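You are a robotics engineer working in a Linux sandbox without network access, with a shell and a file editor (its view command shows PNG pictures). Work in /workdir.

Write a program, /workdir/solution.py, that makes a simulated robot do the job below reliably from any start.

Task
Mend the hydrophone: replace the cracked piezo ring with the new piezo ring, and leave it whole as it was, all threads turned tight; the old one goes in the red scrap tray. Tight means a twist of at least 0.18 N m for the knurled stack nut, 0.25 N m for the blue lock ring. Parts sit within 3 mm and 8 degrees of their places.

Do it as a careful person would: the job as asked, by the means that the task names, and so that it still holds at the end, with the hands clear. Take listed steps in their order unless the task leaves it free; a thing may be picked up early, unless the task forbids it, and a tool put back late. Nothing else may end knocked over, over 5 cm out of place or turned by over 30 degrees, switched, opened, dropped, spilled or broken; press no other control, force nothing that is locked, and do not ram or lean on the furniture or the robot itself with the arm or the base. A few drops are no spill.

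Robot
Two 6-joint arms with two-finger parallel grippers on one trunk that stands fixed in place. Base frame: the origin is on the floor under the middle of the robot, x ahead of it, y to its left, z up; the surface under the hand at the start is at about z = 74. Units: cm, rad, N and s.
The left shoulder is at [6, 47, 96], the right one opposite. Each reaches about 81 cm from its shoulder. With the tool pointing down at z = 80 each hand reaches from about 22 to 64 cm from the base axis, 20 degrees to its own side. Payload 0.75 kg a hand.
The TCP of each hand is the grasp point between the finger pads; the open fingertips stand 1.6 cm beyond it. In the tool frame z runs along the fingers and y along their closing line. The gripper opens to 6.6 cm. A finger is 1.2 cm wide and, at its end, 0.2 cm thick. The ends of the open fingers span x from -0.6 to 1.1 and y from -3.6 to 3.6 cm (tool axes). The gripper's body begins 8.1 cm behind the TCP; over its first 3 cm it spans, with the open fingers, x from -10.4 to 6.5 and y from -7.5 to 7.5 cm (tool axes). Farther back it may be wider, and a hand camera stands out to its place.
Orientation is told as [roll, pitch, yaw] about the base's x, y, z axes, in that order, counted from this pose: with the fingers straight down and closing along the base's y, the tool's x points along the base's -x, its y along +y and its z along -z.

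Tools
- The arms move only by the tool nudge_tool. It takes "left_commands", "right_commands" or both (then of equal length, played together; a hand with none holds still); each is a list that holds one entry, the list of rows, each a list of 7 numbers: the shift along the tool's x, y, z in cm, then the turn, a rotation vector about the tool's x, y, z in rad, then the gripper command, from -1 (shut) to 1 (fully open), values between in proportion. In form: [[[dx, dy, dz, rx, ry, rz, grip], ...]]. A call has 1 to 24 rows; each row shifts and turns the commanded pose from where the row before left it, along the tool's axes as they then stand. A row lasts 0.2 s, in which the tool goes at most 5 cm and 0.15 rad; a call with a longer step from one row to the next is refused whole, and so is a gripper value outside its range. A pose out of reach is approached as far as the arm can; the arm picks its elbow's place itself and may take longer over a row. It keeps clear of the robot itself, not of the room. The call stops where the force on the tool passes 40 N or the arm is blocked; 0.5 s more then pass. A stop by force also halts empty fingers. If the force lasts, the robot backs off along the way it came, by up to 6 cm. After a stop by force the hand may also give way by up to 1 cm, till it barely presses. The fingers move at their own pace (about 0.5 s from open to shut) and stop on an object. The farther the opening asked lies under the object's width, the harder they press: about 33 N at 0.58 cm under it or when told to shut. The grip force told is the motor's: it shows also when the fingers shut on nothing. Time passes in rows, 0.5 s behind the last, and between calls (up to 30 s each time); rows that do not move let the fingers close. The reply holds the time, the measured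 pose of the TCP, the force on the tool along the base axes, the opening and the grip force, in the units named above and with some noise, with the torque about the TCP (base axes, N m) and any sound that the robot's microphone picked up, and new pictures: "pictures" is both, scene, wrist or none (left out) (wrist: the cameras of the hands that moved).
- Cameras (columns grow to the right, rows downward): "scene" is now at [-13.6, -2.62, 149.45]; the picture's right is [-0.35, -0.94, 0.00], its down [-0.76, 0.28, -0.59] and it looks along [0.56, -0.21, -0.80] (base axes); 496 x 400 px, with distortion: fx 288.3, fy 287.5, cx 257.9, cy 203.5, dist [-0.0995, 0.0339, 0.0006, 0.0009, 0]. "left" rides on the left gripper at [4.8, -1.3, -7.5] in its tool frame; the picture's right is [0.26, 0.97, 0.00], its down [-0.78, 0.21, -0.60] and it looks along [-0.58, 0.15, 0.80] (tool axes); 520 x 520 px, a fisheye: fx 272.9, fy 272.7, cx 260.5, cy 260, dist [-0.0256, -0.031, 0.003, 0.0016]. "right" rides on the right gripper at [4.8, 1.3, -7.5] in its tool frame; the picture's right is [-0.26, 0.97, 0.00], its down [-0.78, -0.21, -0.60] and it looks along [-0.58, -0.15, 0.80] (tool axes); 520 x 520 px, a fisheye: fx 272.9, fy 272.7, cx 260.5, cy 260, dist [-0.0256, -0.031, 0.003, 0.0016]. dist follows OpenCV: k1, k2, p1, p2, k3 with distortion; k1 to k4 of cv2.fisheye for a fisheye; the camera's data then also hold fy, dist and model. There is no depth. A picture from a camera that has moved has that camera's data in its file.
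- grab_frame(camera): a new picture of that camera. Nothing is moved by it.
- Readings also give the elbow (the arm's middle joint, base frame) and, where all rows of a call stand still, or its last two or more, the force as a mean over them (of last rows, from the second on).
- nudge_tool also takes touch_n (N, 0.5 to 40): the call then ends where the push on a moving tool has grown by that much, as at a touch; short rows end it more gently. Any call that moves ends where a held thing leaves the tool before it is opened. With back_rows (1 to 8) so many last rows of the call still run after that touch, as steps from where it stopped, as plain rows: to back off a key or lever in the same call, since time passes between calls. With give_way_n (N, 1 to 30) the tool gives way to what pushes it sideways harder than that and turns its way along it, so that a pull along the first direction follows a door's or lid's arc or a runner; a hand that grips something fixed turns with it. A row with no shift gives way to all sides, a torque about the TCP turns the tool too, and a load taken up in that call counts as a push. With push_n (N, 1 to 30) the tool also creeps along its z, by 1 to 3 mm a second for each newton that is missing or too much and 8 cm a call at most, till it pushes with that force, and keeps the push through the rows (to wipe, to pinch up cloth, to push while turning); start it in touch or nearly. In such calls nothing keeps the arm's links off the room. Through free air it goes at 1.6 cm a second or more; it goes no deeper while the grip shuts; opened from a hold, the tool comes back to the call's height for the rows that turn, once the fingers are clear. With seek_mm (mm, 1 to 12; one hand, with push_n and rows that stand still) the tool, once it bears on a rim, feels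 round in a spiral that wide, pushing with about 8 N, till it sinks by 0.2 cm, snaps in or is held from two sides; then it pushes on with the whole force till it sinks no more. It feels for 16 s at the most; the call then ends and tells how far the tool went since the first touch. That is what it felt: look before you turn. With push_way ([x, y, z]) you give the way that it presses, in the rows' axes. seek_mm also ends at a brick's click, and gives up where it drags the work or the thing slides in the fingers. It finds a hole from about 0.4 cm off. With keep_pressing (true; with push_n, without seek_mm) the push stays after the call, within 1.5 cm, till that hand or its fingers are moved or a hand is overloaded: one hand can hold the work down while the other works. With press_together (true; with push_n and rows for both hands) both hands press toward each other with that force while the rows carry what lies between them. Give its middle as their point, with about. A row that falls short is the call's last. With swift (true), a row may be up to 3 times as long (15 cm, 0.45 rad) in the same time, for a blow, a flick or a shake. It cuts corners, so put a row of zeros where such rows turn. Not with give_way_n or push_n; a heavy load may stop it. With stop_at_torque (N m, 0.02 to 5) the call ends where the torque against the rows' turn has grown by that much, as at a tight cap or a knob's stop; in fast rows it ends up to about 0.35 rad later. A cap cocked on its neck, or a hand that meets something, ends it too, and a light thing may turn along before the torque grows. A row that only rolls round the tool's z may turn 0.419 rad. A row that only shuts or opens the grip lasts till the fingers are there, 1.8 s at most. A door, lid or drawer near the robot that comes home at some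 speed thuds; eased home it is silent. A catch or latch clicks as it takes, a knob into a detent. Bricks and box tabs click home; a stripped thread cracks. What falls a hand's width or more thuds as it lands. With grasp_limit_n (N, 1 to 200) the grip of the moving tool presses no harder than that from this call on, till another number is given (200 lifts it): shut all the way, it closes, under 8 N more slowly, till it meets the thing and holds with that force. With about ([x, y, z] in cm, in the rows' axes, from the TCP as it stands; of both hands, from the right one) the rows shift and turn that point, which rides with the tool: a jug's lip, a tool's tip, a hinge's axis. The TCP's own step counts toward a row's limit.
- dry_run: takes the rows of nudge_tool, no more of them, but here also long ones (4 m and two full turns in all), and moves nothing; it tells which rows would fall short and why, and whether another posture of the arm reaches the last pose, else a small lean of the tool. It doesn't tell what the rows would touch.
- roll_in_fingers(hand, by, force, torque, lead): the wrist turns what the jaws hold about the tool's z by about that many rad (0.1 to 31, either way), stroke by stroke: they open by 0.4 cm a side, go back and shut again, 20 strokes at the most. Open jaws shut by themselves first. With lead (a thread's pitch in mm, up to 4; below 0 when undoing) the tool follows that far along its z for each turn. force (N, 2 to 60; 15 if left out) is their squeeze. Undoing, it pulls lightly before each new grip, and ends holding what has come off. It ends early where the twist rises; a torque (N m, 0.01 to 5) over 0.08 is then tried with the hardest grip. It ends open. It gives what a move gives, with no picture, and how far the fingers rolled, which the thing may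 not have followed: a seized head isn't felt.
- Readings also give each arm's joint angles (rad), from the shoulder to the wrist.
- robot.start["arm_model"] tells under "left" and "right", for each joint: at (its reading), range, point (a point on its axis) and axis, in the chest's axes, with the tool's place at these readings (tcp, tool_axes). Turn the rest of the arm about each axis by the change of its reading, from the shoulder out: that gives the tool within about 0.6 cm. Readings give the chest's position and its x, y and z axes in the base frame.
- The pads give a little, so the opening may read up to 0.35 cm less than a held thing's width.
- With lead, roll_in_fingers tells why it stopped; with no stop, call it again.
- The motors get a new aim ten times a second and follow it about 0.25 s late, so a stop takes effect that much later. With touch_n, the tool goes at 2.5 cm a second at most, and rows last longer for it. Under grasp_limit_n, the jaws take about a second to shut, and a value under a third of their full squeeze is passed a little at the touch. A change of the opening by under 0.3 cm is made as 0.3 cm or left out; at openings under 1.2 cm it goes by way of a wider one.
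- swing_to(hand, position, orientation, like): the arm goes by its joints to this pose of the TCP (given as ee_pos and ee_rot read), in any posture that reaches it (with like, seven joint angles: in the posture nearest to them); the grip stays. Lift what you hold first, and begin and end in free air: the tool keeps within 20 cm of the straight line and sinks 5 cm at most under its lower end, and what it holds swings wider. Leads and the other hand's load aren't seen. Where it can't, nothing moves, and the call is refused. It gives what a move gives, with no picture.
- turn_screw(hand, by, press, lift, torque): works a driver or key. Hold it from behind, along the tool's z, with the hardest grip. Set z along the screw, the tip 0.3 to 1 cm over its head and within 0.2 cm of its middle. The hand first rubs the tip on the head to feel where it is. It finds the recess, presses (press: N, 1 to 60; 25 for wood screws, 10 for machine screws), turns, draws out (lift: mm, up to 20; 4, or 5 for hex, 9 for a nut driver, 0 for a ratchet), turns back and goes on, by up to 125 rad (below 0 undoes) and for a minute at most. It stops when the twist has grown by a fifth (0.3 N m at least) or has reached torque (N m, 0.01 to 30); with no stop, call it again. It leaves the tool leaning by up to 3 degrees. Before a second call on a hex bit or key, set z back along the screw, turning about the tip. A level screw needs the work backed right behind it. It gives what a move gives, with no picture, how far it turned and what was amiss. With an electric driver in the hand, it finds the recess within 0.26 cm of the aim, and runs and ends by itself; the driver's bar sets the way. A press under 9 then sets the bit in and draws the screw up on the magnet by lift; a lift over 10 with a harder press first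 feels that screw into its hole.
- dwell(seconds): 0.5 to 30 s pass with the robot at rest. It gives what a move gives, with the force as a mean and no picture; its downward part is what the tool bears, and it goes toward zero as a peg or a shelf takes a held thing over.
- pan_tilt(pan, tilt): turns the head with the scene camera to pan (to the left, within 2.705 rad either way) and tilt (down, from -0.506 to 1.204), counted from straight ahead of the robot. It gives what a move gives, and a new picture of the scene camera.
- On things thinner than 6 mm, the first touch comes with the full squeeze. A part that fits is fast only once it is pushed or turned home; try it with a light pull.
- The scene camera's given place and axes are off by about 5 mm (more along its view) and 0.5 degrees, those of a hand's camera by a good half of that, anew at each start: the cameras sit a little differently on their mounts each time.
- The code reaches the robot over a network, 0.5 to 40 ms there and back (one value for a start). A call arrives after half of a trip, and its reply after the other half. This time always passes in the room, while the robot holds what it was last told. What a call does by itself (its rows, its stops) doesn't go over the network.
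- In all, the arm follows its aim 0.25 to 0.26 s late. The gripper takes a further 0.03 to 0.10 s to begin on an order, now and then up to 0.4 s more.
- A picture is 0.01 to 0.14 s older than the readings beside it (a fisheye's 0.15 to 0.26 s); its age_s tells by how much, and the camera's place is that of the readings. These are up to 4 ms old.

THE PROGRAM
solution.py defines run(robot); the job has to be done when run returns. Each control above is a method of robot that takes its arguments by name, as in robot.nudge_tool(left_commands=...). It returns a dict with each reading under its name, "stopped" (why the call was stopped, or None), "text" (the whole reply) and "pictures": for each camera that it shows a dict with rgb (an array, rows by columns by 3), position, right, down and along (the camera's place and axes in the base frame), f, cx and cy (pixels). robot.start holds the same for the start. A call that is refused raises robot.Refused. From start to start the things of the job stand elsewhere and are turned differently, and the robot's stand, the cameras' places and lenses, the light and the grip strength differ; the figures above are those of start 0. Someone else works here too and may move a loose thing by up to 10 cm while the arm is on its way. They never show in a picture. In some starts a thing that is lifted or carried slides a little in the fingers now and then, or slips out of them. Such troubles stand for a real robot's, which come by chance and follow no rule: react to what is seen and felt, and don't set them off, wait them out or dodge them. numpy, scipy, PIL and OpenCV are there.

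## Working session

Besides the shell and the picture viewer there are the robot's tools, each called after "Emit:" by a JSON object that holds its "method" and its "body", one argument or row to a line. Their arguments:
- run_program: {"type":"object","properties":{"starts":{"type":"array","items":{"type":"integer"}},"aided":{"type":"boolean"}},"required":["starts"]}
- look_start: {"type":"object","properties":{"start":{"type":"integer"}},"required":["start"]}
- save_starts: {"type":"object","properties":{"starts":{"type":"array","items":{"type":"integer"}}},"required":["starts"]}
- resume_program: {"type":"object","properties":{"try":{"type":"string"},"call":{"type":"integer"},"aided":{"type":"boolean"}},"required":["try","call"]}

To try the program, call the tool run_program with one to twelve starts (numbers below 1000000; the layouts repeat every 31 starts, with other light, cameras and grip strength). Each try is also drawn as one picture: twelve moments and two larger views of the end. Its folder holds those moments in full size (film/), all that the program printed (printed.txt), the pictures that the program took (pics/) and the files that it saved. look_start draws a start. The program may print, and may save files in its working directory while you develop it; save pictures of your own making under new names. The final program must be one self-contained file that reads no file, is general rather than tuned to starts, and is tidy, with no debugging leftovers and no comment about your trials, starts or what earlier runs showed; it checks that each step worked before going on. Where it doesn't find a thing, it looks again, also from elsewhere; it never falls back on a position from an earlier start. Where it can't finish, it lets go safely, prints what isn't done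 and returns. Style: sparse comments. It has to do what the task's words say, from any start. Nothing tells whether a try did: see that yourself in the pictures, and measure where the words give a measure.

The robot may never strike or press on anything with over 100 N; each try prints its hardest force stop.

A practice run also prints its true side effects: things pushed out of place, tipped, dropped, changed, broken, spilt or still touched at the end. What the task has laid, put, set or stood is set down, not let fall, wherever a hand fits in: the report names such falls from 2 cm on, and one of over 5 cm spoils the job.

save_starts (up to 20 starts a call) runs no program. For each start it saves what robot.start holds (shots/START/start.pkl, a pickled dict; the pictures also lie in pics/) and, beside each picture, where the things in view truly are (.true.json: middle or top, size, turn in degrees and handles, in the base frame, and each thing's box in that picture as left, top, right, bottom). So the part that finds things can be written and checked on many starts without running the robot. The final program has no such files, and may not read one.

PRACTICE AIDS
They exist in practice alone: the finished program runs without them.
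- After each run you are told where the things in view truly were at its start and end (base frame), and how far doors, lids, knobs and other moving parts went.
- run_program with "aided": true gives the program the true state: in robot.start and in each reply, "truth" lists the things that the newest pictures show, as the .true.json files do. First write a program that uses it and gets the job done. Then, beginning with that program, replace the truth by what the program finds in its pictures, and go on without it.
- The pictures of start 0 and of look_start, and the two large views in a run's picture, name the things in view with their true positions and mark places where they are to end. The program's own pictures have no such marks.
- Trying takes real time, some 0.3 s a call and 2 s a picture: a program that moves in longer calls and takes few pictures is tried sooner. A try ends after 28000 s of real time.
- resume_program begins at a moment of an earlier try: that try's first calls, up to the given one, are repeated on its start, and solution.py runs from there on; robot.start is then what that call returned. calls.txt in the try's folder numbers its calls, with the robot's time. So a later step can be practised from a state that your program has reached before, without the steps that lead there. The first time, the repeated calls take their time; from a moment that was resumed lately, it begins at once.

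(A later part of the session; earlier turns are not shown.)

```bash
cd /workdir; cat src/e_find.py src/f_calib.py src/g_room.py src/h_plan.py src/i_part.py
```

```text
WHOLE = Shape([(2.6, 0, 0, 4.2), (2.83, 0, 4.2, 5.6), (2.1, 0, 5.6, 10.7), (1.75, 0, 10.7, 11.5), (2.117, 1.9, 10.7, 12.6)],
              [(2.117, 12.6), (1.898, 12.6), (1.75, 11.5), (2.83, 5.6), (2.83, 4.2)],
              [(2.117, 10.7, 12.6), (2.83, 4.2, 5.6)], 12.6)
GLAND_LEVEL = 2.1
TRAY_HALF, TRAY_HEIGHT = (5.5, 4.25), 2.4
CELL = 0.25
BENCH = np.stack(np.mgrid[20:78:CELL, -56:46:CELL], -1)
Mat = namedtuple('Mat', 'front right left')
Tray = namedtuple('Tray', 'middle angle')


def from_above(view, z):
    """Log colours of the bench as the view shows it at a level, and the cells that it does see."""
    X = np.dstack([BENCH, np.full(BENCH.shape[:2], z)])
    return np.log(view.sample(view.image, view.project(X)) + 10), view.sees(X)


def mat_mask(colour, seen):
    r, g, b = np.moveaxis(colour, -1, 0)
    middle = seen & (b - r > 0.15) & (np.abs(BENCH - (42, -8)) < (12, 18)).all(-1)
    return (b - r > 0.3 * np.median(np.r_[(b - r)[middle], 0.5])) & (b - g > -0.02)


def find_mat(view):
    mask = mat_mask(*from_above(view, TABLE))
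    x, y = BENCH[:, 0, 0], BENCH[0, :, 1]
    across = cv2.medianBlur((mask[(x > 31) & (x < 54)].mean(0) > 0.2).astype(np.uint8)[None], 13)[0]
    right, left = y[(across == 0) & (y < -8)].max(initial=y[0]), y[(across == 0) & (y > -8)].min(initial=y[-1])
    along = mask[:, (y > right) & (y < left)].mean(1)
    return Mat(x[(along < 0.4) & (x < 36)].max(initial=x[0]), right, left) if left - right > 30 else None


def over_mat(mat, xy, margin):
    return (xy[..., 0] > mat.front + margin) & (xy[..., 1] > mat.right + margin) & (xy[..., 1] < mat.left - margin)


def largest_patch(mask, bridge):
    """Cells of the largest patch, with gaps of up to bridge closed."""
    joined = cv2.dilate(mask.astype(np.uint8), np.ones((int(bridge / CELL) | 1,) * 2, np.uint8))
    labels = cv2.connectedComponents(joined)[1] * mask
    return BENCH[labels == 1 + np.bincount(labels.ravel(), minlength=2)[1:].argmax()]


def find_cage(view, mat):
    """The hydrophone's foot, roughly, from the yellow of its cage."""
    colour, seen = from_above(view, TABLE + 10)
    r, g, b = np.moveaxis(colour, -1, 0)
    yellow = (g - b > 0.15) & (r - g > -0.12) & (r + b - 2 * g < -0.1) & (b < cv2.blur(b, (49, 49)) - 0.3)
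    cells = largest_patch(seen & over_mat(mat, BENCH, -3) & (BENCH[..., 0] < 64) & yellow, 1.3)
    return at(cells.mean(0), TABLE) if len(cells) * CELL ** 2 > 4 else None


def find_tray(view, mat):
    colour, seen = from_above(view, TABLE + TRAY_HEIGHT / 2)
    r, g, b = np.moveaxis(colour, -1, 0)
    cells = largest_patch(seen & over_mat(mat, BENCH, -3.5) & (r - g > 0.15) & (r + b - 2 * g > 0.2), 0.8)
    if len(cells) < 100:
        return None
    corners = cv2.boxPoints(cv2.minAreaRect(cells.astype(np.float32)))
    short, long = sorted(np.diff(corners[:3], axis=0), key=norm)
    return Tray(at(corners.mean(0), TABLE), bearing(long)) if 7.5 < norm(short) and 10 < norm(long) < 15 else None


def find_strays(view, mat, known, white):
    """Small things on the mat that the known blocks do not account for, the plainest first."""
    colour, seen = from_above(view, TABLE + 0.8)
    on_mat, inner = mat_mask(colour, seen), cv2.blur(colour, (5, 5))
    steps = np.round(2.4 / CELL * np.array([heading(a)[:2] for a in np.arange(12) * np.pi / 6])).astype(int)
    around = np.array([np.roll(colour, s, (0, 1)) for s in steps])
    merit = np.sort(inner.min(-1) - around.min(-1) if white else norm(around - inner, axis=-1), 0)[1]
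    merit = cv2.GaussianBlur(np.maximum(merit, 0), (0, 0), 1.5)
    merit *= seen & over_mat(mat, BENCH, -3) & (BENCH[..., 0] < 72) & (np.sum([np.roll(on_mat, s, (0, 1)) for s in steps], 0) > 1)
    peaks = (merit > (0.06 if white else 0.15)) & (merit == cv2.dilate(merit, np.ones((13, 13), np.uint8)))
    places = [at(xy, TABLE) for xy in BENCH[peaks][np.argsort(-merit[peaks])]]
    return [p for p in places if clearance(np.linspace(p + 0.8 * UP, view.p, 120), 0, known) > 0.5]


def find_gland(views, foot):
    """The way that the black cable gland points, or None."""
    angles = np.arange(180) * np.pi / 90
    X = foot + GLAND_LEVEL * UP + np.array([[r * heading(a) for r in (3.3, 3.6, 3.9)] for a in angles])
    merit, count = np.zeros(180), np.zeros(180)
    for view in views:
        seen = (view.sees(X) & unhidden(WHOLE, (X - foot).reshape(-1, 3), view.p - foot).reshape(180, 3)).all(1)
        light = np.log(view.sample(view.image, view.project(X))[..., 2] + 10).mean(1)
        seen = seen & np.roll(seen, 8) & np.roll(seen, -8)
        merit += seen * (np.minimum(np.roll(light, 8), np.roll(light, -8)) - light)
        count += seen
    merit = np.convolve(np.tile(merit / np.maximum(count, 1), 3), np.hanning(11) / 5, 'same')[180:360]
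    return angles[merit.argmax()] if merit.max() > 0.25 else None


MOUNT_SPREAD = np.array([0.35, 0.35, 0.35, 0.006, 0.006, 0.006])
OFFSET_SPREAD = rad([1, 1, 1, 3, 2, 4])


def fit_mount(arm, views):
    """Find where the camera really sits from the outline of the fingers, which is the same in all views."""
    view = copy(views[0])
    view.image = np.mean([v.image for v in views], 0)
    points, tangents = [], []
    for side in (-1, 1):
        for (a, b), n in zip(FINGER_LINES, (10, 4, 10)):
            points.append((np.linspace(a, b, n) + [0, view.width / 2, 0]) * [1, side, 1])
            tangents.append(np.tile(unit(b - a) * [side, 1, side], (n, 1)))
    points, tangents = np.vstack(points), np.vstack(tangents)

    def seen(m):
        view.p, view.R = arm.eye + m[:3], arm.gaze @ rotation(m[3:])
        return view.normals(points, tangents)

    normal = seen(np.zeros(6))[1]
    light = np.log(view.image.mean(2) + 15)
    shifts = np.mgrid[-16:17, -16:17, -8:9].reshape(3, -1).T * [0.08, 0.06, 0.14]
    uv = view.project(points - shifts[:, None])
    contrast = np.tanh(3 * (view.sample(light, uv + 2 * normal) - view.sample(light, uv - 2 * normal))).mean(1)
    m = np.r_[shifts[np.argmax(contrast - 0.05 * (shifts ** 2).sum(1))], 0, 0, 0]
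    uv, normal = seen(m)
    for reach in (3, 2, 2):
        offset, strength = view.edges(uv, normal, reach, np.ones(3) / 3)
        found, way = uv + offset[:, None] * normal, normal * (strength > 4)[:, None]
        fit = least_squares(lambda m: np.r_[((seen(m)[0] - found) * way).sum(1) / 0.4, m / MOUNT_SPREAD], m,
                            loss='soft_l1')
        m = fit.x
        uv, normal = seen(m)
    arm.eye, arm.gaze = view.p, view.R
    return np.mean((np.abs(fit.fun[:-6]) < 1.5) & (strength > 4))


def fit_joints(arm):
    """Joint offsets from arm.sights: groups of (motors, point in the camera's frame), each of the cage's top."""
    def tops(offset):
        for group in arm.sights:
            poses = [arm.kin.forward(motors + offset) for motors, _ in group]
            points = np.array([point for _, point in group])
            seen = np.array([p + R @ (arm.eye + arm.gaze @ point) for (p, R), point in zip(poses, points)])
            rays = unit(np.array([R @ arm.gaze @ point for (_, R), point in zip(poses, points)]))
            yield seen, rays, norm(points, axis=1)

    def misfit(x):
        out = [x[:6] / OFFSET_SPREAD]
        for (seen, rays, distance), xy in zip(tops(x[:6]), x[6:].reshape(-1, 2)):
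            e = seen - at(xy, TABLE + WHOLE.top)
            out.append(((e - 0.75 * (e * rays).sum(1, keepdims=True) * rays) / (0.003 * distance[:, None])).ravel())
        return np.concatenate(out)

    x = np.r_[arm.offset, np.ravel([np.median(seen, 0)[:2] for seen, _, _ in tops(arm.offset)])]
    for loss in ('linear', 'cauchy'):
        x = least_squares(misfit, x, loss=loss, f_scale=2, x_scale=np.r_[OFFSET_SPREAD, np.ones(len(x) - 6)]).x
    arm.offset = x[:6]
    return at(x[-2:], TABLE), norm(misfit(x)[6:].reshape(-1, 3), axis=1)[-len(arm.sights[-1]):]


# The hand as balls (x, y, z, radius) in the tool's frame; a finger's y counts from its inner face.
FINGER_BALLS = np.array([(0.4, 0.1, 1.2, 0.55), (0.3, 0.3, 0.3, 0.85), (0.2, 0.6, -1, 1.35), (0.1, 1, -2.6, 1.9),
                         (0.2, 1.5, -4.6, 2.4), (0.5, 1.6, -6.3, 2.6)])
BODY_BALLS = np.array([*[(0, y, -9.6, 2.2) for y in (-5.5, -2, 2, 5.5)], (4.4, 0, -8.6, 2.5), (-4.5, 0, -11, 2.6),
                       (-9.2, 0, -11.2, 2.7), (0, 0, -13, 4), (0, 0, -17, 4), (0, 0, -21, 4.5)])


def hand_balls(p, R, opening):
    finger = FINGER_BALLS + [0, opening / 2, 0, 0]
    balls = np.vstack([finger, finger * [1, -1, 1, 1], BODY_BALLS])
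    return np.asarray(p)[..., None, :] + (balls[:, :3] - PAD) @ np.swapaxes(R, -1, -2), balls[:, 3]


# What is in the way is a list of upright blocks: x, y, half length, half width, angle, rounding, top.
def post(xy, radius, top):
    return [xy[0], xy[1], 0, 0, 0, radius, top]


def box(x0, x1, y0, y1, top):
    return [(x0 + x1) / 2, (y0 + y1) / 2, (x1 - x0) / 2, (y1 - y0) / 2, 0, 0, top]


def tray_block(tray):
    return [*tray.middle[:2], *TRAY_HALF, tray.angle, 0, TABLE + TRAY_HEIGHT]


def tray_walls(tray):
    (a, b), top = TRAY_HALF, TABLE + TRAY_HEIGHT
    return [[*(tray.middle + d * heading(tray.angle + turn))[:2], 0.15, length, tray.angle + turn, 0, top]
            for d, length, turn in ((a, b, 0), (b, a, np.pi / 2), (a, b, np.pi), (b, a, -np.pi / 2))]


def body_blocks(foot):
    return [post(foot, 4.2, TABLE + 2.9), post(foot, 2.9, TABLE + 5.6), post(foot, 2.2, TABLE + WHOLE.top)]


def hand_blocks(p, R, opening):
    return [post(c, r, c[2] + r) for c, r in zip(*hand_balls(p, R, opening))]


def surroundings(mat, back=55.):
    """The robot's stand, the kits on either side of the mat, and the leaflet that leans back behind it."""
    return [box(-20, 19.5, -70, 70, TABLE + 10), box(20, 80, mat.right - 40, mat.right - 4.5, TABLE + 5),
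            box(20, 80, mat.left + 3, mat.left + 40, TABLE + 1.6), box(47, 80, mat.left + 5, mat.left + 40, TABLE + 11),
            *[box(max(back, 55) + 2 * i, 99, -70, 70, TABLE + 4 * i + 4) for i in range(7)]]


def clearance(centres, radii, blocks):
    """The least distance from a set of balls (the last axis but one) to the blocks."""
    x, y, length, width, angle, rounding, top = np.array(blocks, float).T
    dx, dy, above = centres[..., :1] - x, centres[..., 1:2] - y, centres[..., 2:] - top
    u = np.abs(dx * np.cos(angle) + dy * np.sin(angle)) - length
    v = np.abs(dy * np.cos(angle) - dx * np.sin(angle)) - width
    side = np.hypot(np.maximum(u, 0), np.maximum(v, 0)) - rounding
    return (np.where(above > 0, np.hypot(np.maximum(side, 0), above), side).min(-1) - radii).min(-1)


LEANS = rad([0, 8, 15, 22, 29, 35])
HOLD_LEAN = rad(44)
CRUISE = TABLE + 15
LOFT = TABLE + 20.5
HAND_OPENING = 4.4
Plan = namedtuple('Plan', 'worker holder station heading route spots margin')


def best_pose(arm, p, lean, blocks, opening=HAND_OPENING, levels=(CRUISE,)):
    """The clearance and the orientation of the roomiest way to stand at p with this lean."""
    swings = rad(np.arange(-45, 46, 7.5) if lean else np.arange(-150, 151, 10))
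    poses = np.array([tool(arm.facing(p) + swing, lean) for swing in swings])
    room = clearance(*hand_balls(p, poses, opening), blocks)
    for i in np.argsort(0.1 * np.abs(swings) - np.minimum(room, 2)):
        if room[i] > 0 and arm.reaches(p, poses[i], *levels):
            return room[i], poses[i]
    return -1., None


def best_poses(arms, points, blocks, opening=HAND_OPENING, leans=LEANS):
    """The arm, and an orientation for each point, to take a thing from one to the next with the same lean."""
    best = (0., None, None)
    for arm in arms:
        for lean in leans:
            if max(gap(p, arm.kin.shoulder) for p in points) < 60 + 21 * np.sin(lean):
                rooms, poses = zip(*[best_pose(arm, p, lean, blocks, opening) for p in points])
                if min(rooms) > 1.2:
                    return arm, poses
                best = max(best, (min(rooms), arm, poses), key=lambda choice: choice[0])
    return best[1:]


def hold_pose(foot, way, back=0.):
    """Where the holder pinches the cable gland, which points at it."""
    R = flipped(way, HOLD_LEAN)
    return foot - 3.3 * heading(way) + 1.25 * UP - back * R[:, 2], R


def drag_route(start, goal, blocks):
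    """The shortest way for the hydrophone, straight or with one bend, that keeps its gland off the blocks."""
    def room(points):
        return clearance(points, 4.2, blocks)

    bends = np.array([(start + goal) / 2 + d * heading(bearing(goal - start) + np.pi / 2) for d in range(-12, 13, 2)])
    need = np.minimum(1., room(start[None]) - 0.1)
    for bend in sorted(bends, key=lambda p: gap(p, start)):
        if room(np.r_[np.linspace(start, bend, 12), np.linspace(bend, goal, 12)]) > need:
            return [start, bend, goal]
    return None


def parking(worker, station, way, mat, blocks, margin):
    """Places for two tall and six small parts that the upright hand can get at, or None."""
    places = np.array([at((x, y), TABLE) for x in np.arange(26, 53, 1.25) for y in np.arange(-46, 30, 1.25)])
    distance = norm((places - worker.kin.shoulder)[:, :2], axis=1)
    places = places[over_mat(mat, places, 2 + margin) & (distance > 33) & (distance < 56)
                    & (unit(places - station + 1e-6) @ heading(way) > -0.6) & (norm(places - station, axis=1) < 26)]
    places = places[clearance(places[:, None], 3, blocks) > margin]
    poses = np.array([tool(worker.facing(station) + swing) for swing in rad(np.arange(-135, 136, 22.5))])
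    balls = hand_balls(places[:, None] + 0.3 * UP, poses, HAND_OPENING)
    room = clearance(*balls, blocks)
    for way_out in np.arange(8) * np.pi / 4:
        free, spots = room, []
        for radius, height, apart in [(2.9, 7.8, 7.), (1.9, 7., 6.)] + [(1.4, 1.4, 4.5 + margin / 2)] * 6:
            usable = np.flatnonzero(free.max(1) > margin)
            if not len(usable):
                break
            spots.append(places[usable[np.argmax(places[usable] @ heading(way_out + 0.2))]])
            free = np.minimum(free, clearance(*balls, [post(spots[-1], radius, TABLE + height)]))
            free = np.where(norm(places - spots[-1], axis=1, keepdims=True) < apart, -1, free)
        else:
            return spots
    return None


def make_plan(arms, mat, foot, tray, ring):
    """Choose the arms' roles, where the hydrophone is worked on, and where its parts are laid out."""
    fixed = surroundings(mat) + [tray_block(tray)]
    loose = [tray_block(tray), post(ring, 1.4, TABLE + 1.4), box(0, mat.front, -70, 70, TABLE + 1)]
    stations = np.array([at((x, y), TABLE) for x in np.arange(32, 50.1, 1.5) for y in np.arange(-34, 24, 1.5)])
    stations = stations[over_mat(mat, stations, 6)]
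    choices = [(gap(station, foot) + max(0, gap(foot, worker.kin.shoulder) - 57), worker, holder, station)
               for worker, holder in (arms, arms[::-1]) for station in stations
               if gap(foot, worker.kin.shoulder) < 67 and 40 < gap(station, worker.kin.shoulder) < 54.5
               and 50 < gap(station, holder.kin.shoulder) < 69]
    for margin in (2., 1.5, 1., 0.6):
        for _, worker, holder, station in sorted(choices, key=lambda choice: choice[0]):
            if clearance(station[None], 4.2, loose) < margin:
                continue
            for way in holder.facing(station) + rad([36, -36]):
                hand = [hold_pose(station, way + turn, back) for turn in (-0.1, 0.1) for back in (0, 4)]
                if min(clearance(*hand_balls(p, R, 3.3), fixed) for p, R in hand) < margin / 2:
                    continue
                if not all(holder.reaches(p, R) for p, R in hand):
                    continue
                blocks = fixed + body_blocks(station) + [loose[1]] + hand_blocks(*hold_pose(station, way), 1.2)
                spots = parking(worker, station, way, mat, blocks, margin)
                route = spots and drag_route(foot, station, loose)
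                if route and best_poses(arms, [ring + 0.4 * UP], surroundings(mat, ring[0] + 3) + [loose[0]]
                                        + body_blocks(station))[0]:
                    return Plan(worker, holder, station, way, route, spots, margin)
    raise Trouble('there is no room to work on the hydrophone')


STUD_TOP = 10.9
CAP_TOP = 11.8
# The level at which it is gripped when tight, pitch, turns, the widths that the jaws read on it, twist to give it.
Thread = namedtuple('Thread', 'level pitch turns widths twist')
NUT_THREAD = Thread(10.45, 0.1, 6.75, (2.2, 2.58), 0.28)
RING_THREAD = Thread(4.6, 0.2, 3., (5.3, 5.9), 0.38)
CAP = Shape([(1.8, 0, 0, 6.7)], [(1.8, 0), (1.76, 6.7), (1.52, 6.95)], [(1.8, 0, 6.6)], 7.)
CAGE = Shape([(2.117, 1.9, 5.9, 7.8)], [(2.117, 7.8), (1.898, 7.8)], [(2.117, 5.9, 7.8)], 7.8)


def disc(radius, height):
    rims = [(radius, height), (radius, 0), (0.31, height)]
    return Shape([(radius, 0.31, 0, height)], rims, [(radius, 0, height)], height)


class Part:
    """Its seat is its height on the hydrophone; the fingertips take it at depth under its top and read width."""

    def __init__(self, name, shape, seat, depth, width, force=200, thread=None):
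        self.name, self.shape, self.seat, self.depth, self.width = name, shape, seat, depth, width
        self.force, self.thread, self.height, self.opening = force, thread, shape.top, width + 1.7
        self.foot = self.spot = self.hang = None
        self.undone = 0.

    def block(self):
        return post(self.foot, 2.9 if self.shape is CAGE else self.shape.solids[0][0], TABLE + self.height)


def piezo(name, seat):
    return Part(name, disc(1.418, 1.4), seat, 0.95, 2.7, 20)


def hydrophone():
    """What sits on the body, from the bottom up. The blue lock ring comes off with the cage."""
    return [piezo('lower piezo ring', 5.5), Part('brass electrode', disc(1.41, 0.8), 6.9, 0.5, 2.7, 20),
            piezo('upper piezo ring', 7.7), Part('green insulator', disc(1.41, 1.), 9.1, 0.65, 2.7, 20),
            Part('stack nut', disc(1.27, 0.9), 10.1, 0.55, 2.45, thread=NUT_THREAD),
            Part('black cap', CAP, 4.8, 2., 3.55), Part('yellow cage', CAGE, 4.8, 1.3, 4.15, thread=RING_THREAD)]
```

```bash
cd /workdir; cat src/j_job.py src/k_job.py src/l_job.py
```

```text
HEAD_LOOKS = [(0., 0.93), (-0.3, 0.85), (0.2, 1.05)]
# Looks at the cage for calibration: height over it, turn of the hand, distance in front of it.
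FIRST_LOOKS = [(7, 0, 0), (7, 1.2, 0), (11, 0.5, 4), (8, -0.5, 3), (6, -1.2, 0)]
ROUND_LOOKS = [(4.5, -2.7, 0), (4.5, -1.35, 0), (10, -0.4, 3), (4.5, 0, 0), (4.5, 1.35, 0), (4.5, 2.7, 0)]
# The same for the holder: height, turn, distance, lean.
SIDE_LOOKS = [(8, 0, 9, 0.55), (4, 0.3, 7, 0.7), (4, -0.3, 7, 0.6), (6, 0.1, 12, 0.9), (3, 0, 6, 0.77)]


class Bench:
    """Where things are, and how the arms get about between them."""

    def __init__(self, robot):
        self.link = Link(robot)
        self.arms = [Arm(self.link, side) for side in ('left', 'right')]
        self.stack, self.new = hydrophone(), piezo('new piezo ring', None)
        self.lying = []
        self.mat = self.tray = self.foot = self.worker = self.holder = self.way = None
        self.holding = False

    def blocks(self, back=0., but=None):
        blocks = surroundings(self.mat, back) + body_blocks(self.foot) + tray_walls(self.tray)
        if self.holding:
            blocks += hand_blocks(*hold_pose(self.foot, self.way), 1.2)
        return blocks + [part.block() for part in self.lying if part is not but and part.foot is not None]

    def rise(self, arm):
        if arm.p[2] < CRUISE - 0.7:
            arm.shift(at(arm.p, CRUISE))

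    def go_home(self, arm):
        arm.go(at((30, 40 * np.sign(arm.kin.shoulder[1])), TABLE + 28), tool(0), CRUISE)

    def go(self, arm, p, R, level=CRUISE):
        """The other arm makes way, unless it holds the hydrophone."""
        for other in self.arms:
            if other is not arm and not (self.holding and other is self.holder):
                self.go_home(other)
        arm.go(p, R, level)

    def nearest_arm(self, point):
        free = [arm for arm in self.arms if not (self.holding and arm is self.holder)]
        return min(free, key=lambda arm: gap(arm.kin.shoulder, point) + 25 * (not arm.sights))

    def look_at(self, point, height=17.):
        """A view of a place on the bench, from as nearly above it as an arm gets."""
        arm = self.nearest_arm(point)
        for lean in rad(np.arange(0, 61, 10)):
            R = tool(arm.facing(point), lean)
            p = at(point, TABLE) - height / np.cos(lean) * R[:, 2]
            while self.holding and clearance(*hand_balls(p, R, OPENING), self.blocks()) < 3 and p[2] < TABLE + 35:
                p = p + UP
            if arm.reaches(p, R):
                arm.opening = OPENING
                self.go(arm, p, R, max(LOFT, p[2]) if self.holding else CRUISE)
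                return arm.look()
        return None

    def searching(self, *hints):
        """Views of these places, then of the whole mat."""
        places = [(x, y) for x in (38, 56) for y in np.linspace(self.mat.right + 9, self.mat.left - 9, 3)]
        for place in [*hints, *sorted(places, key=lambda place: gap(place, hints[0]))]:
            view = self.look_at(at(place, TABLE))
            if view:
                yield view

    def survey(self):
        """The mat, the hydrophone and the tray, roughly, from the head; gives that view."""
        for arm in self.arms:
            self.go_home(arm)
        for pan, tilt in HEAD_LOOKS:
            view = View(self.link.call('pan_tilt', pan=pan, tilt=tilt)['pictures']['scene'])
            mat = find_mat(view)
            foot, tray = (find_cage(view, mat), find_tray(view, mat)) if mat else (None, None)
            if foot is not None and tray:
                self.mat, self.foot, self.tray = mat, foot, tray
                return view
        raise Trouble('the hydrophone and the scrap tray are not both in sight')

    def see_tray(self):
        for view in self.searching(self.tray.middle, self.tray.middle):
            tray = find_tray(view, self.mat)
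            if tray and gap(tray.middle, self.tray.middle) < 3.5:
                self.tray = tray
                return
            self.tray = tray or self.tray
        raise Trouble('the scrap tray is not in sight')

    def seek(self, part, *hints):
        """Find a part that lies somewhere on the mat."""
        known = body_blocks(self.foot) + [tray_block(self.tray)]
        known += [other.block() for other in self.lying if other is not part and other.foot is not None]
        if self.holding:
            known += hand_blocks(*hold_pose(self.foot, self.way), 1.2)
        for view in self.searching(*hints):
            places = find_strays(view, self.mat, known, part is self.new)
            fits = [locate(view, part.shape, place, 1.5, 0.8) for place in places[:5] if gap(place, view.p) < 45]
            fits = [fit for fit in fits if fit and fit.score > 0.45]
            if fits:
                part.foot = at(max(fits, key=lambda fit: fit.score).foot, TABLE)
                return
        raise Trouble(f'the {part.name} is not in sight')

    def calibrate(self, arm, poses):
        """Look at the cage from these poses and fit the arm to what it saw; gives the hydrophone's foot, or None."""
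        views, foot, before, arm.opening = [], None, arm.offset, OPENING
        for p, R in poses:
            self.go(arm, p, R)
            views.append(arm.look())
        if not arm.sights:
            fit_mount(arm, views)
        arm.sights.append([])
        for wide in (True, False, False):
            arm.sights[-1] = []
            for view in map(arm.posed, views):
                guess = find_cage(view, self.mat) if wide else foot
                fit = guess is not None and locate(view, WHOLE, guess, *((3, 1.6, 0.14) if wide else (0.8, 0.6, 0.04)))
                if fit:
                    arm.sights[-1].append((view.motors, (fit.foot + WHOLE.top * fit.axis - view.p) @ view.R))
            if len(arm.sights[-1]) < 3:
                break
            foot, misses = fit_joints(arm)
            if not wide and (misses < 2).sum() >= max(4, len(views) - 1):
                return foot, [arm.posed(view) for view in views]
        arm.sights.pop()
        arm.offset = before
        return None, views

    def calibrate_from_above(self, arm, looks):
        for _ in range(3):
            poses, facing = [], arm.facing(self.foot)
            for height, turn, distance in looks:
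                p, R = self.foot + (WHOLE.top + height) * UP - distance * heading(facing + turn), tool(facing + turn)
                nearer = (p - back * heading(facing) for back in range(40))
                poses.append((next(p for p in nearer if arm.reaches(p, R)), R))
            foot, views = self.calibrate(arm, poses)
            if foot is not None:
                self.foot = foot
                return views
            tray = self.tray
            self.survey()
            self.tray = tray
        raise Trouble('the hydrophone could not be measured')

    def side_pose(self, height, turn, distance, lean):
        p = self.foot + (WHOLE.top + height) * UP - distance * heading(self.way + turn)
        return p, flipped(self.way + turn, lean)

    def see_hydrophone(self, arm, foot):
        """Where the hydrophone stands in a new view, and that view."""
        view = arm.look()
        fit = locate(view, WHOLE, foot, 1.6, 0.4, 0.02)
        if not fit or fit.score < 0.45:
            raise Trouble('the hydrophone is not where it was')
        return fit.foot + WHOLE.top * (fit.axis - UP), view

    def find_all(self):
        scene = self.survey()
        hints = find_strays(scene, self.mat, body_blocks(self.foot) + [tray_block(self.tray)], True)
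        self.calibrate_from_above(self.nearest_arm(self.foot), FIRST_LOOKS)
        self.see_tray()
        self.seek(self.new, *hints[:3], self.foot)
        self.lying = [self.new]


class Handling(Bench):
    """Moving the whole hydrophone and loose parts."""

    def __init__(self, robot):
        super().__init__(robot)
        self.plan = self.origin = self.holder_foot = self.held = None
        self.turned = 0.

    def take_body(self, R):
        """Take the whole hydrophone by its lock ring; gives the way from its foot to the fingertips."""
        arm = self.worker
        arm.opening = OPENING
        self.go(arm, self.foot + (WHOLE.top + 3.5) * UP, R)
        foot = self.see_hydrophone(arm, self.foot)[0]
        self.foot = at(foot, TABLE)
        p = foot + RING_THREAD.level * UP + 0.3 * R[:, 2] * [1, 1, 0]
        arm.settle(p + 8.5 * UP, R, 0.4)
        arm.shift(p + 1.5 * UP, R, 2.)
        arm.settle(p, R, 0.3, free=False)
        if not arm.grip(200, *RING_THREAD.widths):
            raise Trouble('the hydrophone could not be gripped')
        return p - self.foot

    def let_body_go(self, hold):
        self.foot = at(self.worker.p - hold, TABLE)
        self.worker.relax()
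        self.worker.open()
        self.rise(self.worker)

    def drag(self, route):
        arm, blocks = self.worker, surroundings(self.mat, max(p[0] for p in route) + 5)
        points = [at(p, TABLE + RING_THREAD.level) for p in route]
        choices = [tool(arm.facing(route[1]) + swing, lean) for lean in LEANS for swing in rad([0, 20, -20, 40, -40])]
        R = next((R for R in choices if clearance(*hand_balls(points, R, OPENING), blocks).min() > 0.5
                  and all(arm.reaches(p, R, CRUISE + 1.5) for p in points)), None)
        if R is None:
            raise Trouble('the hydrophone is out of reach')
        hold = self.take_body(R)
        way = arm.line(route[1] + hold, R, 0.6)
        arm.follow(way + arm.line(route[2] + hold, R, 0.6, way[-1]))
        self.let_body_go(hold)

    def swivel(self, by):
        yaw = self.worker.facing(self.foot) - by / 2
        hold = self.take_body(tool(yaw))
        self.worker.follow(self.worker.orbit(self.foot + hold, yaw, by, 0.13))
        self.turned += by
        self.let_body_go(hold)

    def choose_station(self):
        while True:
            self.plan = make_plan(self.arms, self.mat, self.foot, self.tray, self.new.foot)
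            self.worker, self.holder, self.way = self.plan.worker, self.plan.holder, self.plan.heading
            if self.worker.sights:
                break
            self.calibrate_from_above(self.worker, FIRST_LOOKS)
        self.origin = self.foot if self.origin is None else self.origin
        for part, spot in zip([*self.stack[::-1], self.new], self.plan.spots):
            part.spot = spot

    def bring_to_station(self):
        """Slide the hydrophone to where both hands reach it, with its cable gland toward the holder."""
        arm = self.worker
        if gap(self.foot, self.plan.station) > 0.7:
            self.drag(self.plan.route)
        gland = find_gland(self.calibrate_from_above(arm, ROUND_LOOKS), self.foot)
        for _ in range(3):
            if gland is None or abs(wrap(self.way + np.pi - gland)) < 0.09:
                break
            self.swivel(wrap(self.way + np.pi - gland))
            self.go(arm, self.foot + (WHOLE.top + 3) * UP - 2 * heading(self.way), tool(self.way))
            foot, view = self.see_hydrophone(arm, self.foot)
            self.foot = at(foot, TABLE)
            gland = find_gland([view], self.foot)
        if gland is None or abs(wrap(self.way + np.pi - gland)) > 0.15 or gap(self.foot, self.plan.station) > 1.8:
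            raise Trouble('the hydrophone does not stand as planned')
        self.way = wrap(gland + np.pi)
        poses = [(p, R) for p, R in (self.side_pose(*look) for look in SIDE_LOOKS)
                 if self.holder.reaches(p, R) and clearance(*hand_balls(p, R, OPENING), self.blocks()) > 2]
        self.holder_foot = self.calibrate(self.holder, poses)[0]
        if self.holder_foot is None or gap(self.holder_foot, self.foot) > 2.5:
            raise Trouble('the holding hand could not measure the hydrophone')

    def hold(self):
        """Pinch the cable gland, so that the body can neither turn nor lift."""
        arm = self.holder
        for _ in range(3):
            arm.opening = 3.3
            self.go(arm, *hold_pose(self.holder_foot, self.way, 4.5))
            arm.settle(*hold_pose(self.holder_foot, self.way, 2), 0.2)
            arm.settle(*hold_pose(self.holder_foot, self.way), 0.25, free=False)
            if arm.grip(200, 0.9, 1.7):
                arm.relax()
                self.holding = True
                return
            arm.open(3.3)
            arm.shift(*hold_pose(self.holder_foot, self.way, 4.5))
        raise Trouble('the cable gland could not be gripped')

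    def unhold(self):
        arm = self.holder
        self.go_home(self.worker)
        arm.relax()
        arm.open(3.3)
        arm.shift(arm.p - 4.5 * arm.R[:, 2], step=1.5)
        self.holding = False
        self.go_home(arm)

    def grasp(self, arm, part, R):
        """Shut the fingers on a part that has just been seen."""
        p = part.foot + (part.height - part.depth) * UP + 0.4 * R[:, 2] * [1, 1, 0]
        if arm.p[2] > p[2] + part.depth:
            arm.settle(p + (part.depth + 0.6) * UP, R, 0.3, 2.5)
        arm.settle(p, R, 0.1 + 0.08 * min(part.height, 2), free=False)
        if not arm.grip(part.force, part.width - 0.3, part.width + 0.3):
            arm.open(part.opening)
            return False
        part.hang, self.held = (part.foot - arm.p) @ arm.R * [1, 0, 1], (arm, part)
        return True

    def pick(self, arm, part, R):
        """Take a lying part; false if it is not there."""
        arm.opening = part.opening
        for side in (2.2, 1.):
            self.go(arm, part.foot + (part.height + 3.5) * UP, R)
            fit = locate(arm.look(), part.shape, part.foot, side, 0.8)
            if not fit:
                return False
            off, part.foot = norm(fit.foot - part.foot), fit.foot
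            if off < 1.2:
                break
        if not self.grasp(arm, part, R):
            return False
        self.lying.remove(part)
        return True

    def lay(self, spot, R):
        arm, part = self.held
        p = spot - R @ part.hang
        self.go(arm, p + 1.5 * UP, R, TABLE + 14.5 - part.hang @ R[2])
        arm.settle(p + 1.5 * UP, R, 0.5)
        arm.shift(p - 0.25 * UP, R, 0.6)
        part.foot = at(arm.p + arm.R @ part.hang, spot[2])
        arm.open(part.opening)
        self.held = None
        self.lying.append(part)

    def passage(self, part, *points):
        """An arm and its orientations to take a part between points, or (None, None)."""
        arms = [self.worker] if self.holding else [self.worker, self.holder]
        grips = [p + (part.height - part.depth) * UP for p in points]
        return best_poses(arms, grips, self.blocks(max(p[0] for p in points) + 3, part), part.opening)

    def relay(self, part, spot):
        """A free place from which the other arm can take the part on."""
        places = np.array([at((x, y), TABLE) for x in np.arange(26, 52, 2.) for y in np.arange(-20, 21, 2.)])
        blocks = self.blocks(but=part) + [tray_block(self.tray)]
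        places = places[over_mat(self.mat, places, 4) & (clearance(places[:, None], 3, blocks) > 1.5)]
        for place in sorted(places, key=lambda p: max(gap(p, arm.kin.shoulder) for arm in self.arms)):
            if self.passage(part, part.foot, place)[0] and self.passage(part, place, spot)[0]:
                return place
        raise Trouble(f'the {part.name} cannot be handed over')

    def carry(self, part, spot):
        for _ in range(5):
            goal, (arm, poses) = spot, self.passage(part, part.foot, spot)
            if not arm and self.holding:
                self.unhold()
                continue
            if not arm:
                goal = self.relay(part, spot)
                arm, poses = self.passage(part, part.foot, goal)
            if not self.pick(arm, part, poses[0]):
                self.seek(part, part.foot)
                continue
            self.lay(goal, poses[1])
            if goal is spot:
                return
        raise Trouble(f'the {part.name} could not be moved')


class Job(Handling):
    """The work on the hydrophone itself."""

    @property
    def square(self):
        """The yaw at which the working hand is clear of the holding one at any height."""
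        ahead = self.worker.facing(self.foot)
        return ahead + wrap(self.way + np.pi - ahead)

    def window(self, thread):
        middle, half = (self.square, 0.55) if thread is RING_THREAD else (self.worker.facing(self.foot), 2.5)
        return middle - half, middle + half

    def stroke(self, part, first, last, step, **options):
        """Take hold of a threaded part with the hand at one yaw and turn it to another; the jaws stay shut."""
        arm, thread, yaw = self.worker, part.thread, self.yaw()
        p = self.foot + (thread.level + thread.pitch * min(part.undone, thread.turns)) * UP
        arm.opening, arm.least_width = min(OPENING, thread.widths[1] + 1.2), -1.
        if arm.p[2] > p[2] + 1:
            arm.settle(p + (2 if thread is RING_THREAD else 1.2) * UP, tool(yaw), 0.25, 2.)
            arm.settle(p, tool(yaw), 0.25, free=False)
        back = arm.orbit(p, yaw, first - yaw, 0.4)
        forth = arm.orbit(p, first, last - first, step, thread.pitch * (last - first) / (2 * np.pi), back[-1])
        if thread is RING_THREAD and not options and norm(arm.p - p) < 0.4:
            reply = arm.follow([*back, back[-1], 0., *forth], swift=True, grasp_limit_n=200)
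        else:
            arm.follow(back, swift=True)
            arm.settle(p, tool(first), 0.25 if thread is RING_THREAD else 0.17, free=False)
            if not arm.grip(200, *thread.widths):
                raise Trouble(f'the {part.name} could not be gripped to turn it')
            reply = arm.follow(forth, swift=step > 0.14, **options)
        if not thread.widths[0] < arm.width < thread.widths[1]:
            raise Trouble(f'the {part.name} slipped while it was turned')
        part.undone += (self.yaw() - first) / (2 * np.pi)
        return reply

    def yaw(self):
        ahead = self.worker.facing(self.foot)
        return ahead + wrap(bearing(-self.worker.R[:, 0]) - ahead)

    def unscrew(self, part, turns):
        first, last = self.window(part.thread)
        count = int(np.ceil(turns * 2 * np.pi / (last - first)))
        for _ in range(count):
            self.stroke(part, last - turns * 2 * np.pi / count, last, 0.13 if part.undone < 0.1 else 0.3)

    def draw_off(self, part, most):
        """Pull the gripped part up; false if it holds fast."""
        arm = self.worker
        p, R = at(self.foot, arm.p[2]), tool(self.yaw())
        for pull in np.arange(1.5, most + 0.01, 0.5):
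            arm.shift(p + pull * UP, R, 0.5)
            if arm.p[2] - p[2] > pull - 0.7:
                top = TABLE + (CAP_TOP + 0.6 if part.shape is CAGE else STUD_TOP)
                arm.shift(at(p, top + 1 + part.hang[2]), R, 0.8)
                return True
        arm.shift(p, R, 0.5)
        arm.open(part.opening)
        self.held = None
        return False

    def see_top(self, part):
        """Look at the topmost part on the hydrophone; gives its fit, or None."""
        arm = self.worker
        arm.opening = part.opening
        self.go(arm, self.foot + (max(STUD_TOP, part.seat + part.height) + 2.5) * UP, tool(self.square))
        return locate(arm.look(), part.shape, self.foot + part.seat * UP, 1.)

    def take_off(self, part):
        arm, fit = self.worker, self.see_top(part)
        if not fit:
            raise Trouble(f'the {part.name} is not in sight')
        self.foot = at(fit.foot + part.height * fit.axis, TABLE)
        part.foot = self.foot + part.seat * UP
        if part.thread:
            self.unscrew(part, max(0.7, part.thread.turns + 0.35 - part.undone))
        if part.thread is NUT_THREAD:
            part.hang, self.held = np.array([0, 0, part.height - part.depth]), (arm, part)
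        else:
            if part.thread:
                arm.open()
                arm.shift(self.foot + (WHOLE.top - 1) * UP, tool(self.square))
            if not self.grasp(arm, part, tool(self.square)):
                raise Trouble(f'the {part.name} could not be gripped')
        if not self.draw_off(part, 3.5 if part.shape is CAP else 1.5):
            raise Trouble(f'the {part.name} does not come off')
        self.stack.remove(part)
        R = best_pose(arm, part.spot + (part.height - part.depth) * UP, 0., self.blocks(), part.opening)[1]
        self.lay(part.spot, R)
```

```bash
cd /workdir; cat dev/wrap.py dev/g1.py dev/mk.sh dev/lib.py dev/fits.py dev/pics.py dev/lg.py dev/d.sh dev/w1.py; ls runs/032_start1 runs/032_start1/pics
```

```text
import pickle, time, traceback, sys, os, io
np.set_printoptions(precision=2, suppress=True, linewidth=220)
T0 = time.time()
DBG = open('dbg.txt', 'w')
def dbg(*a): print(*a, file=DBG, flush=True)
class Logged:
    def __init__(s, robot, base=0):
        s._r = robot; s.start = robot.start; s.Refused = robot.Refused; s.log = [('start', {}, robot.start)]; s.base = base; s.truth = {}
    @property
    def n(s): return s.base + len(s.log) - 1
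    def __getattr__(s, name):
        f = getattr(s._r, name)
        def g(**kw):
            t0 = time.time(); r = f(**kw); r['wall'] = time.time() - t0; s.log.append((name, kw, r)); s.truth.update(truths(r))
            if r.get('stopped') or r.get('heard'): dbg('   !! #%d' % s.n, r.get('stopped'), r.get('heard'))
            return r
        return g
    def save(s): pickle.dump(s.log, open('log.pkl', 'wb'))
def truths(r): return {t['name'] + ('*' if t['name'] == 'piezo ring' and t['centre'][2] > 78 else ''): t for t in r.get('truth', []) if 'centre' in t}
def tr(r, *keys):
    return '; '.join('%s %s y%d t%d' % (n.split()[-1] if 'piezo' not in n else n[:7], t['centre'], t['yaw'], t['tilt']) for n, t in truths(r).items() if any(k in n for k in keys or ('hydrophone b', 'hydrophone c', 'lock', 'cage', 'nut', 'insul', 'electr', 'piezo r')))
def show(a, tag=''):
    dbg('  ', tag, '#%d' % a.link.robot.n, a.side[0], a.p, 'yaw %.0f' % np.degrees(bearing(-a.R[:, 0])), 'F', a.reading('wrist_force'), 'T', a.reading('ft_torque'), 'w', a.width)
VIEWS = []; FITS = []; JOB = []
def hook(owner, name, after):
    f = owner[name] if isinstance(owner, dict) else getattr(owner, name)
    def g(*a, **k):
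        r = f(*a, **k); after(r, *a, **k); return r
    if isinstance(owner, dict): owner[name] = g
    else: setattr(owner, name, g)
def _fit(r, view, shape, foot, *a):
    if r is None: r = Fit(foot, UP, 0.)
    FITS.append((copy(view), shape, r, getattr(view, 'n', JOB[0].link.robot.n)))
    dbg('     fit #%d' % FITS[-1][3], 'h%.1f' % shape.top, r.foot, 'tilt', np.degrees(r.axis[:2]).round(1), 's %.2f' % r.score)
def _look(v, a): v.n = a.link.robot.n; v.side = a.side; VIEWS.append(v); v.truth = truths(a.link.reply)
hook(globals(), 'locate', _fit); hook(Arm, 'look', _look)
hook(globals(), 'fit_mount', lambda r, a, v: dbg('   mount %.2f' % r, a.eye))
hook(globals(), 'fit_joints', lambda r, a: dbg('   joints', a.side, r[0], r[1].round(1), np.degrees(a.offset)))
hook(globals(), 'find_gland', lambda r, *a: dbg('   gland', r and round(np.degrees(r)), tr(JOB[0].link.reply, 'body')))
hook(globals(), 'find_tray', lambda r, *a: dbg('   tray', r, tr(JOB[0].link.reply, 'tray')))
hook(globals(), 'find_strays', lambda r, *a: dbg('   strays', *r[:4]))
hook(globals(), 'make_plan', lambda r, *a: dbg('   plan', r.worker.side, r.station, round(np.degrees(r.heading)), r.margin, 'via', r.route[1], 'spots', *[p[:2] for p in r.spots]))
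hook(Arm, 'grip', lambda r, a, *k: show(a, 'grip' if r else 'GRIP FAILED'))
class Pk(pickle.Pickler):
    def persistent_id(s, o):
        if isinstance(o, Link): return 'link'
        for n in ('CAP', 'CAGE', 'NUT_THREAD', 'RING_THREAD'):
            if o is globals()[n]: return n
        if type(o) in (Shape, Mat, Tray, Plan): return (type(o).__name__, *o)
        if type(o) in (Arm, Part, Kinematics, Job): return None
    def reducer_override(s, o):
        if type(o) in (Arm, Part, Kinematics, Job): return (dict, ((('__class', type(o).__name__), ('__dict', o.__dict__)),))
        return NotImplemented
def thaw(o, seen):
    if id(o) in seen: return seen[id(o)]
    if isinstance(o, dict) and '__class' in o:
        x = seen[id(o)] = object.__new__(globals()[o['__class']]); x.__dict__.update({k: thaw(v, seen) for k, v in o['__dict'].items()}); return x
    if type(o) is tuple: return tuple(thaw(v, seen) for v in o)
    if type(o) is list: return [thaw(v, seen) for v in o]
    if isinstance(o, Plan): return Plan(*[thaw(v, seen) for v in o])
    return o
def checkpoint(job, name):
    r = job.link.robot; job.t = job.link.reply['t']; job.n = r.n; job.step = name
    Pk(open('ck_%d.pkl' % r.n, 'wb')).dump(job); dbg('== %s done #%d t=%.0f real %.0f calls %.0f' % (name, r.n, job.t, time.time() - T0, sum(x[2].get('wall', 0) for x in r.log)), tr({'truth': list(r.truth.values())}, 'body'))
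def begin(robot):
    if robot.start['t'] == 0:
        JOB.append(Job(Logged(robot))); return JOB[0]
    import glob
    for f in sorted(glob.glob('/workdir/runs/*/ck_*.pkl'), key=os.path.getmtime)[::-1]:
        link = Link(Logged(robot)); u = pickle.Unpickler(open(f, 'rb'))
        u.persistent_load = lambda i: link if i == 'link' else globals()[i] if isinstance(i, str) else globals()[i[0]](*i[1:])
        job = thaw(u.load(), {})
        for a in job.arms:
            if not hasattr(a, 'command'): p, R = a.kin.forward(a.aim); a.command, a.bias = (p, R), np.zeros(3)
        if abs(job.t - robot.start['t']) < 0.3 and norm(job.arms[1].kin.forward(job.arms[1].solved[1])[0] - job.arms[1].read_pose()[0]) < 0.3:
            link.robot.base = job.n; dbg('resumed', f, job.step); JOB.append(job); return job
    raise Exception('no checkpoint')
def finish(job):
    job.link.robot.save()
    light = lambda v: {k: x for k, x in v.__dict__.items() if k != 'image'}
    pickle.dump(([light(v) for v in VIEWS], [(light(v), tuple(s), tuple(f), n) for v, s, f, n in FITS]), open('views.pkl', 'wb'))
def steps(robot, table):
    job = begin(robot); names = [n for n, _ in table]; t0 = time.time()
    try:
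        for name, f in table[names.index(job.step) + 1 if hasattr(job, 'step') else 0:]:
            f(job); checkpoint(job, name)
    except Exception:
        dbg(traceback.format_exc()); print(traceback.format_exc()[-300:])
    finally:
        finish(job); dbg('real %.0f s' % (time.time() - t0))
def around(j):
    a = j.worker; a.opening = OPENING
    for z, y, d in ((13.5, 0, 0), (16.5, 0, 0), (14.5, 0, 4.4), (13.5, np.pi / 2, 0), (13.5, np.pi, -4)):
        y = a.facing(j.foot) + wrap(j.way + np.pi + y - a.facing(j.foot)); p = j.foot + z * UP + d * heading(y)
        if a.reaches(p, tool(y)): j.go(a, p, tool(y)); a.look()
    j.holder.look()
def run(robot):
    T = [('find', Job.find_all), ('choose', Job.choose_station), ('station', Job.bring_to_station), ('stage', lambda j: j.carry(j.new, j.new.spot)), ('hold', Job.hold)]
    T += [('off%d' % i, lambda j: j.take_off(j.stack[-1])) for i in range(2)] + [('around', around)]
    T += [('off%d' % i, lambda j: j.take_off(j.stack[-1])) for i in range(2, 7)] + [('bare', around)]
    steps(robot, T)
#!/bin/bash
cd /workdir; if [ -n "$1" ]; then cat src/*.py dev/wrap.py dev/$1.py > solution.py; else cat src/*.py > solution.py; fi; python -c "exec(open('/workdir/solution.py').read().replace(\"open('dbg.txt', 'w')\",'None'))" && wc -l solution.py
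import sys, pickle, glob, json, os
sys.path.insert(0,'/workdir/dev')
for f in sorted(glob.glob('/workdir/src/*.py')): exec(compile(open(f).read(), f, 'exec'))
from plot import grid, scatter
np.set_printoptions(precision=3, suppress=True, linewidth=200)
def load(run): return pickle.load(open(f'/workdir/runs/{run}/log.pkl','rb'))
def start(s): return pickle.load(open(f'/workdir/shots/{s}/start.pkl','rb'))
def readpose(r,side): return np.array(r[side+'_ee_pos'],float), Rotation.from_euler('xyz', r[side+'_ee_rot']).as_matrix() @ DOWN
def shots(run):
    last=None
    for i,(n,k,r) in enumerate(load(run)):
        if 'left_ee_pos' in r: last=r
        for c,p in r.get('pictures',{}).items():
            if c!='scene': yield i,c,p,last,r,n
def crop(v,uv,marks=(),size=400,pad=25,gamma=.7):
    lo=np.maximum(uv.min(0)-pad,0); hi=uv.max(0)+pad; s=int(min(max(hi-lo),v.rgb.shape[0])); c=(lo+hi)/2; o=np.clip((c-s/2).astype(int),0,np.array(v.rgb.shape[1::-1])-s)
    im=(255*(v.rgb[o[1]:o[1]+s,o[0]:o[0]+s,::-1]/255.)**gamma).astype(np.uint8); k=size/s
    im=cv2.resize(im,(size,size),interpolation=cv2.INTER_CUBIC)
    for pts,col in marks:
        for q in pts: cv2.circle(im,tuple((((q-o+.5)*k-.5)*16).astype(int).tolist()),16,col,-1,cv2.LINE_AA,4)
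    return im
MOUNT0={'right':(np.array([4.82,1.26,-7.41]),rotation([-0.448,-0.583,1.759])),'left':(np.array([4.8,-1.3,-7.37]),rotation([-0.544,-0.419,1.265]))}
OFF1={'left':rad([-1.0, 0.233, 0.096, 2.776, -0.297, -2.022]),'right':rad([0.065, 0.422, -0.251, 0.06, -0.443, 0.433])}
def joints(K,r,side): return K.inverse(*readpose(r,side),np.array(r[side+'_joint angles'])[K.used])[0]
def posed(K,pic,r,side,off,m=np.zeros(6)):
    v=View(pic); v.q=joints(K,r,side); P,R=K.forward(v.q+off); v.p=P+R@(MOUNT0[side][0]+m[:3]); v.R=R@MOUNT0[side][1]@rotation(m[3:]); v.hand=(P,R,r[side+'_grip_width']); return v
def truths(r): return {t['name']:t for t in r.get('truth',[]) if 'centre' in t}
def draw(v,shape,f,size=400,text='',pad=14):
    P,T=outline(shape,f.foot,f.axis,v); uv=v.project(P@upright(f.axis).T+f.foot) if len(P) else v.project(f.foot)[None]
    im=crop(v,uv,[(uv,(0,0,255))],size,pad); cv2.putText(im,text+' %.2f'%f.score,(2,14),0,.5,(0,0,0),3); cv2.putText(im,text+' %.2f'%f.score,(2,14),0,.5,(0,255,255)); return im
from lib import *
def loadv(run):
    V,F=pickle.load(open(f'/workdir/runs/{run}/views.pkl','rb'))
    def mk(d):
        v=object.__new__(View); v.__dict__.update(d); v.image=cv2.GaussianBlur(v.rgb.astype(np.float32),(0,0),.7); return v
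    return [mk(v) for v in V],[(mk(v),Shape(*s),Fit(*f),n) for v,s,f,n in F]
if __name__=='__main__':
    V,F=loadv(sys.argv[1]); sel=eval(sys.argv[2]) if len(sys.argv)>2 else range(len(F)); size=int(sys.argv[4]) if len(sys.argv)>4 else 260
    F=[F[i]+(i,) for i in sel if i<len(F)]
    grid([cv2.rotate(draw(v,s,f,size,'%d #%d'%(i,n)),cv2.ROTATE_180) if 0 else draw(v,s,f,size,'%d #%d'%(i,n)) for v,s,f,n,i in F],int(sys.argv[3]) if len(sys.argv)>3 else 6)
import sys; sys.path.insert(0,'/workdir/dev')
from base import *
from plot import *
run=sys.argv[1]
log=pickle.load(open(f'/workdir/runs/{run}/log.pkl','rb'))
P=[(i,c,p) for i,(n,k,r) in enumerate(log) if i for c,p in r.get('pictures',{}).items()]
sel=eval(sys.argv[2]) if len(sys.argv)>2 else range(len(P))
n=int(sys.argv[3]) if len(sys.argv)>3 else 4
box=eval(sys.argv[4]) if len(sys.argv)>4 else (0,520,0,520)
size=int(sys.argv[5]) if len(sys.argv)>5 else 400
ims=[]
for k in sel:
    i,c,p=P[k]; im=cv2.rotate(p['rgb'][box[0]:box[1],box[2]:box[3],::-1],cv2.ROTATE_180) if c!='scene' else p['rgb'][:,:,::-1]
    im=cv2.resize(im,(size,size*(box[1]-box[0])//(box[3]-box[2])),interpolation=cv2.INTER_CUBIC); cv2.putText(im,f'{k} #{i} {c}',(2,14),0,.5,(0,255,255)); ims.append(im)
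print(len(P),'pictures'); grid(ims,n)
import sys; sys.path.insert(0,'/workdir/dev')
from base import *
log=pickle.load(open(f'/workdir/runs/{sys.argv[1]}/log.pkl','rb'))
a,b=int(sys.argv[2]),int(sys.argv[3])
for i,(n,k,r) in enumerate(log):
    if not a<=i<=b or n=='grab_frame': continue
    sides=[s for s in ('left','right') if s+'_commands' in k or k.get('hand')==s]
    for s in sides:
        rows=np.array(k[s+'_commands'][0]) if s+'_commands' in k else np.zeros((0,7))
        ex=[l[:150] for l in r['text'].split('\n') if not l.startswith(('t:','left_','right_','chest','head','left joints','right joints','stops so far'))]
        print(i,r['t'],n[:5],s[0],len(rows),rows[:,:6].sum(0).round(2),{x:y for x,y in k.items() if 'comm' not in x},'p',r[s+'_ee_pos'],'F',r[s+'_wrist_force'],'T',r[s+'_ft_torque'],'w',r[s+'_grip_width'],ex or '')
#!/bin/bash
sed 's/piezo r \[50.5, 6.1[^;]*;//; s/array//g; s/np.float64//g; s/cage \[44.4, -27.6[^;]*;//; s/cap \[35.7[^;]*;//; s/ring \[44.4, -27.6[^;]*;//' /workdir/runs/$1/dbg.txt | cut -c1-${2:-260}
from lib import *
L=load(sys.argv[1]); t=L[0][2]['t']; rows=[]
for i,(n,k,r) in enumerate(L[1:],1):
    rows.append((i,r['t']-t,r['wall'],len(r.get('pictures',{})),r['left_grip_width'],r['right_grip_width'],sum(len(k[x][0]) for x in k if 'commands' in x))); t=r['t']
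rows=np.array(rows)
for a,b in eval(sys.argv[2]):
    R=rows[a:b]; A=np.c_[np.ones(len(R)),R[:,1],R[:,3]]; print(a,b,'sim %.0f wall %.0f'%(R[:,1].sum(),R[:,2].sum()),'per call, per sim s, per pic',np.linalg.lstsq(A,R[:,2],rcond=None)[0].round(2))
if len(sys.argv)>3: print(rows[eval(sys.argv[3])].round(2))
for i,(n,k,r) in enumerate(L):
    for t in r.get('truth',[]):
        if t['name']=='piezo ring' and 66<i<102: print(i,t['centre'],end=' ')
runs/032_start1:
calls.txt
ck_145.pkl
ck_156.pkl
ck_167.pkl
dbg.txt
film
film.png
log.pkl
pics
printed.txt
solution.py
views.pkl

runs/032_start1/pics:
143_right.json
143_right.png
182_right.json
182_right.png
194_right.json
194_right.png
196_right.json
196_right.png
198_right.json
198_right.png
201_right.json
201_right.png
203_right.json
203_right.png
204_left.json
204_left.png
206_right.json
206_right.png
```

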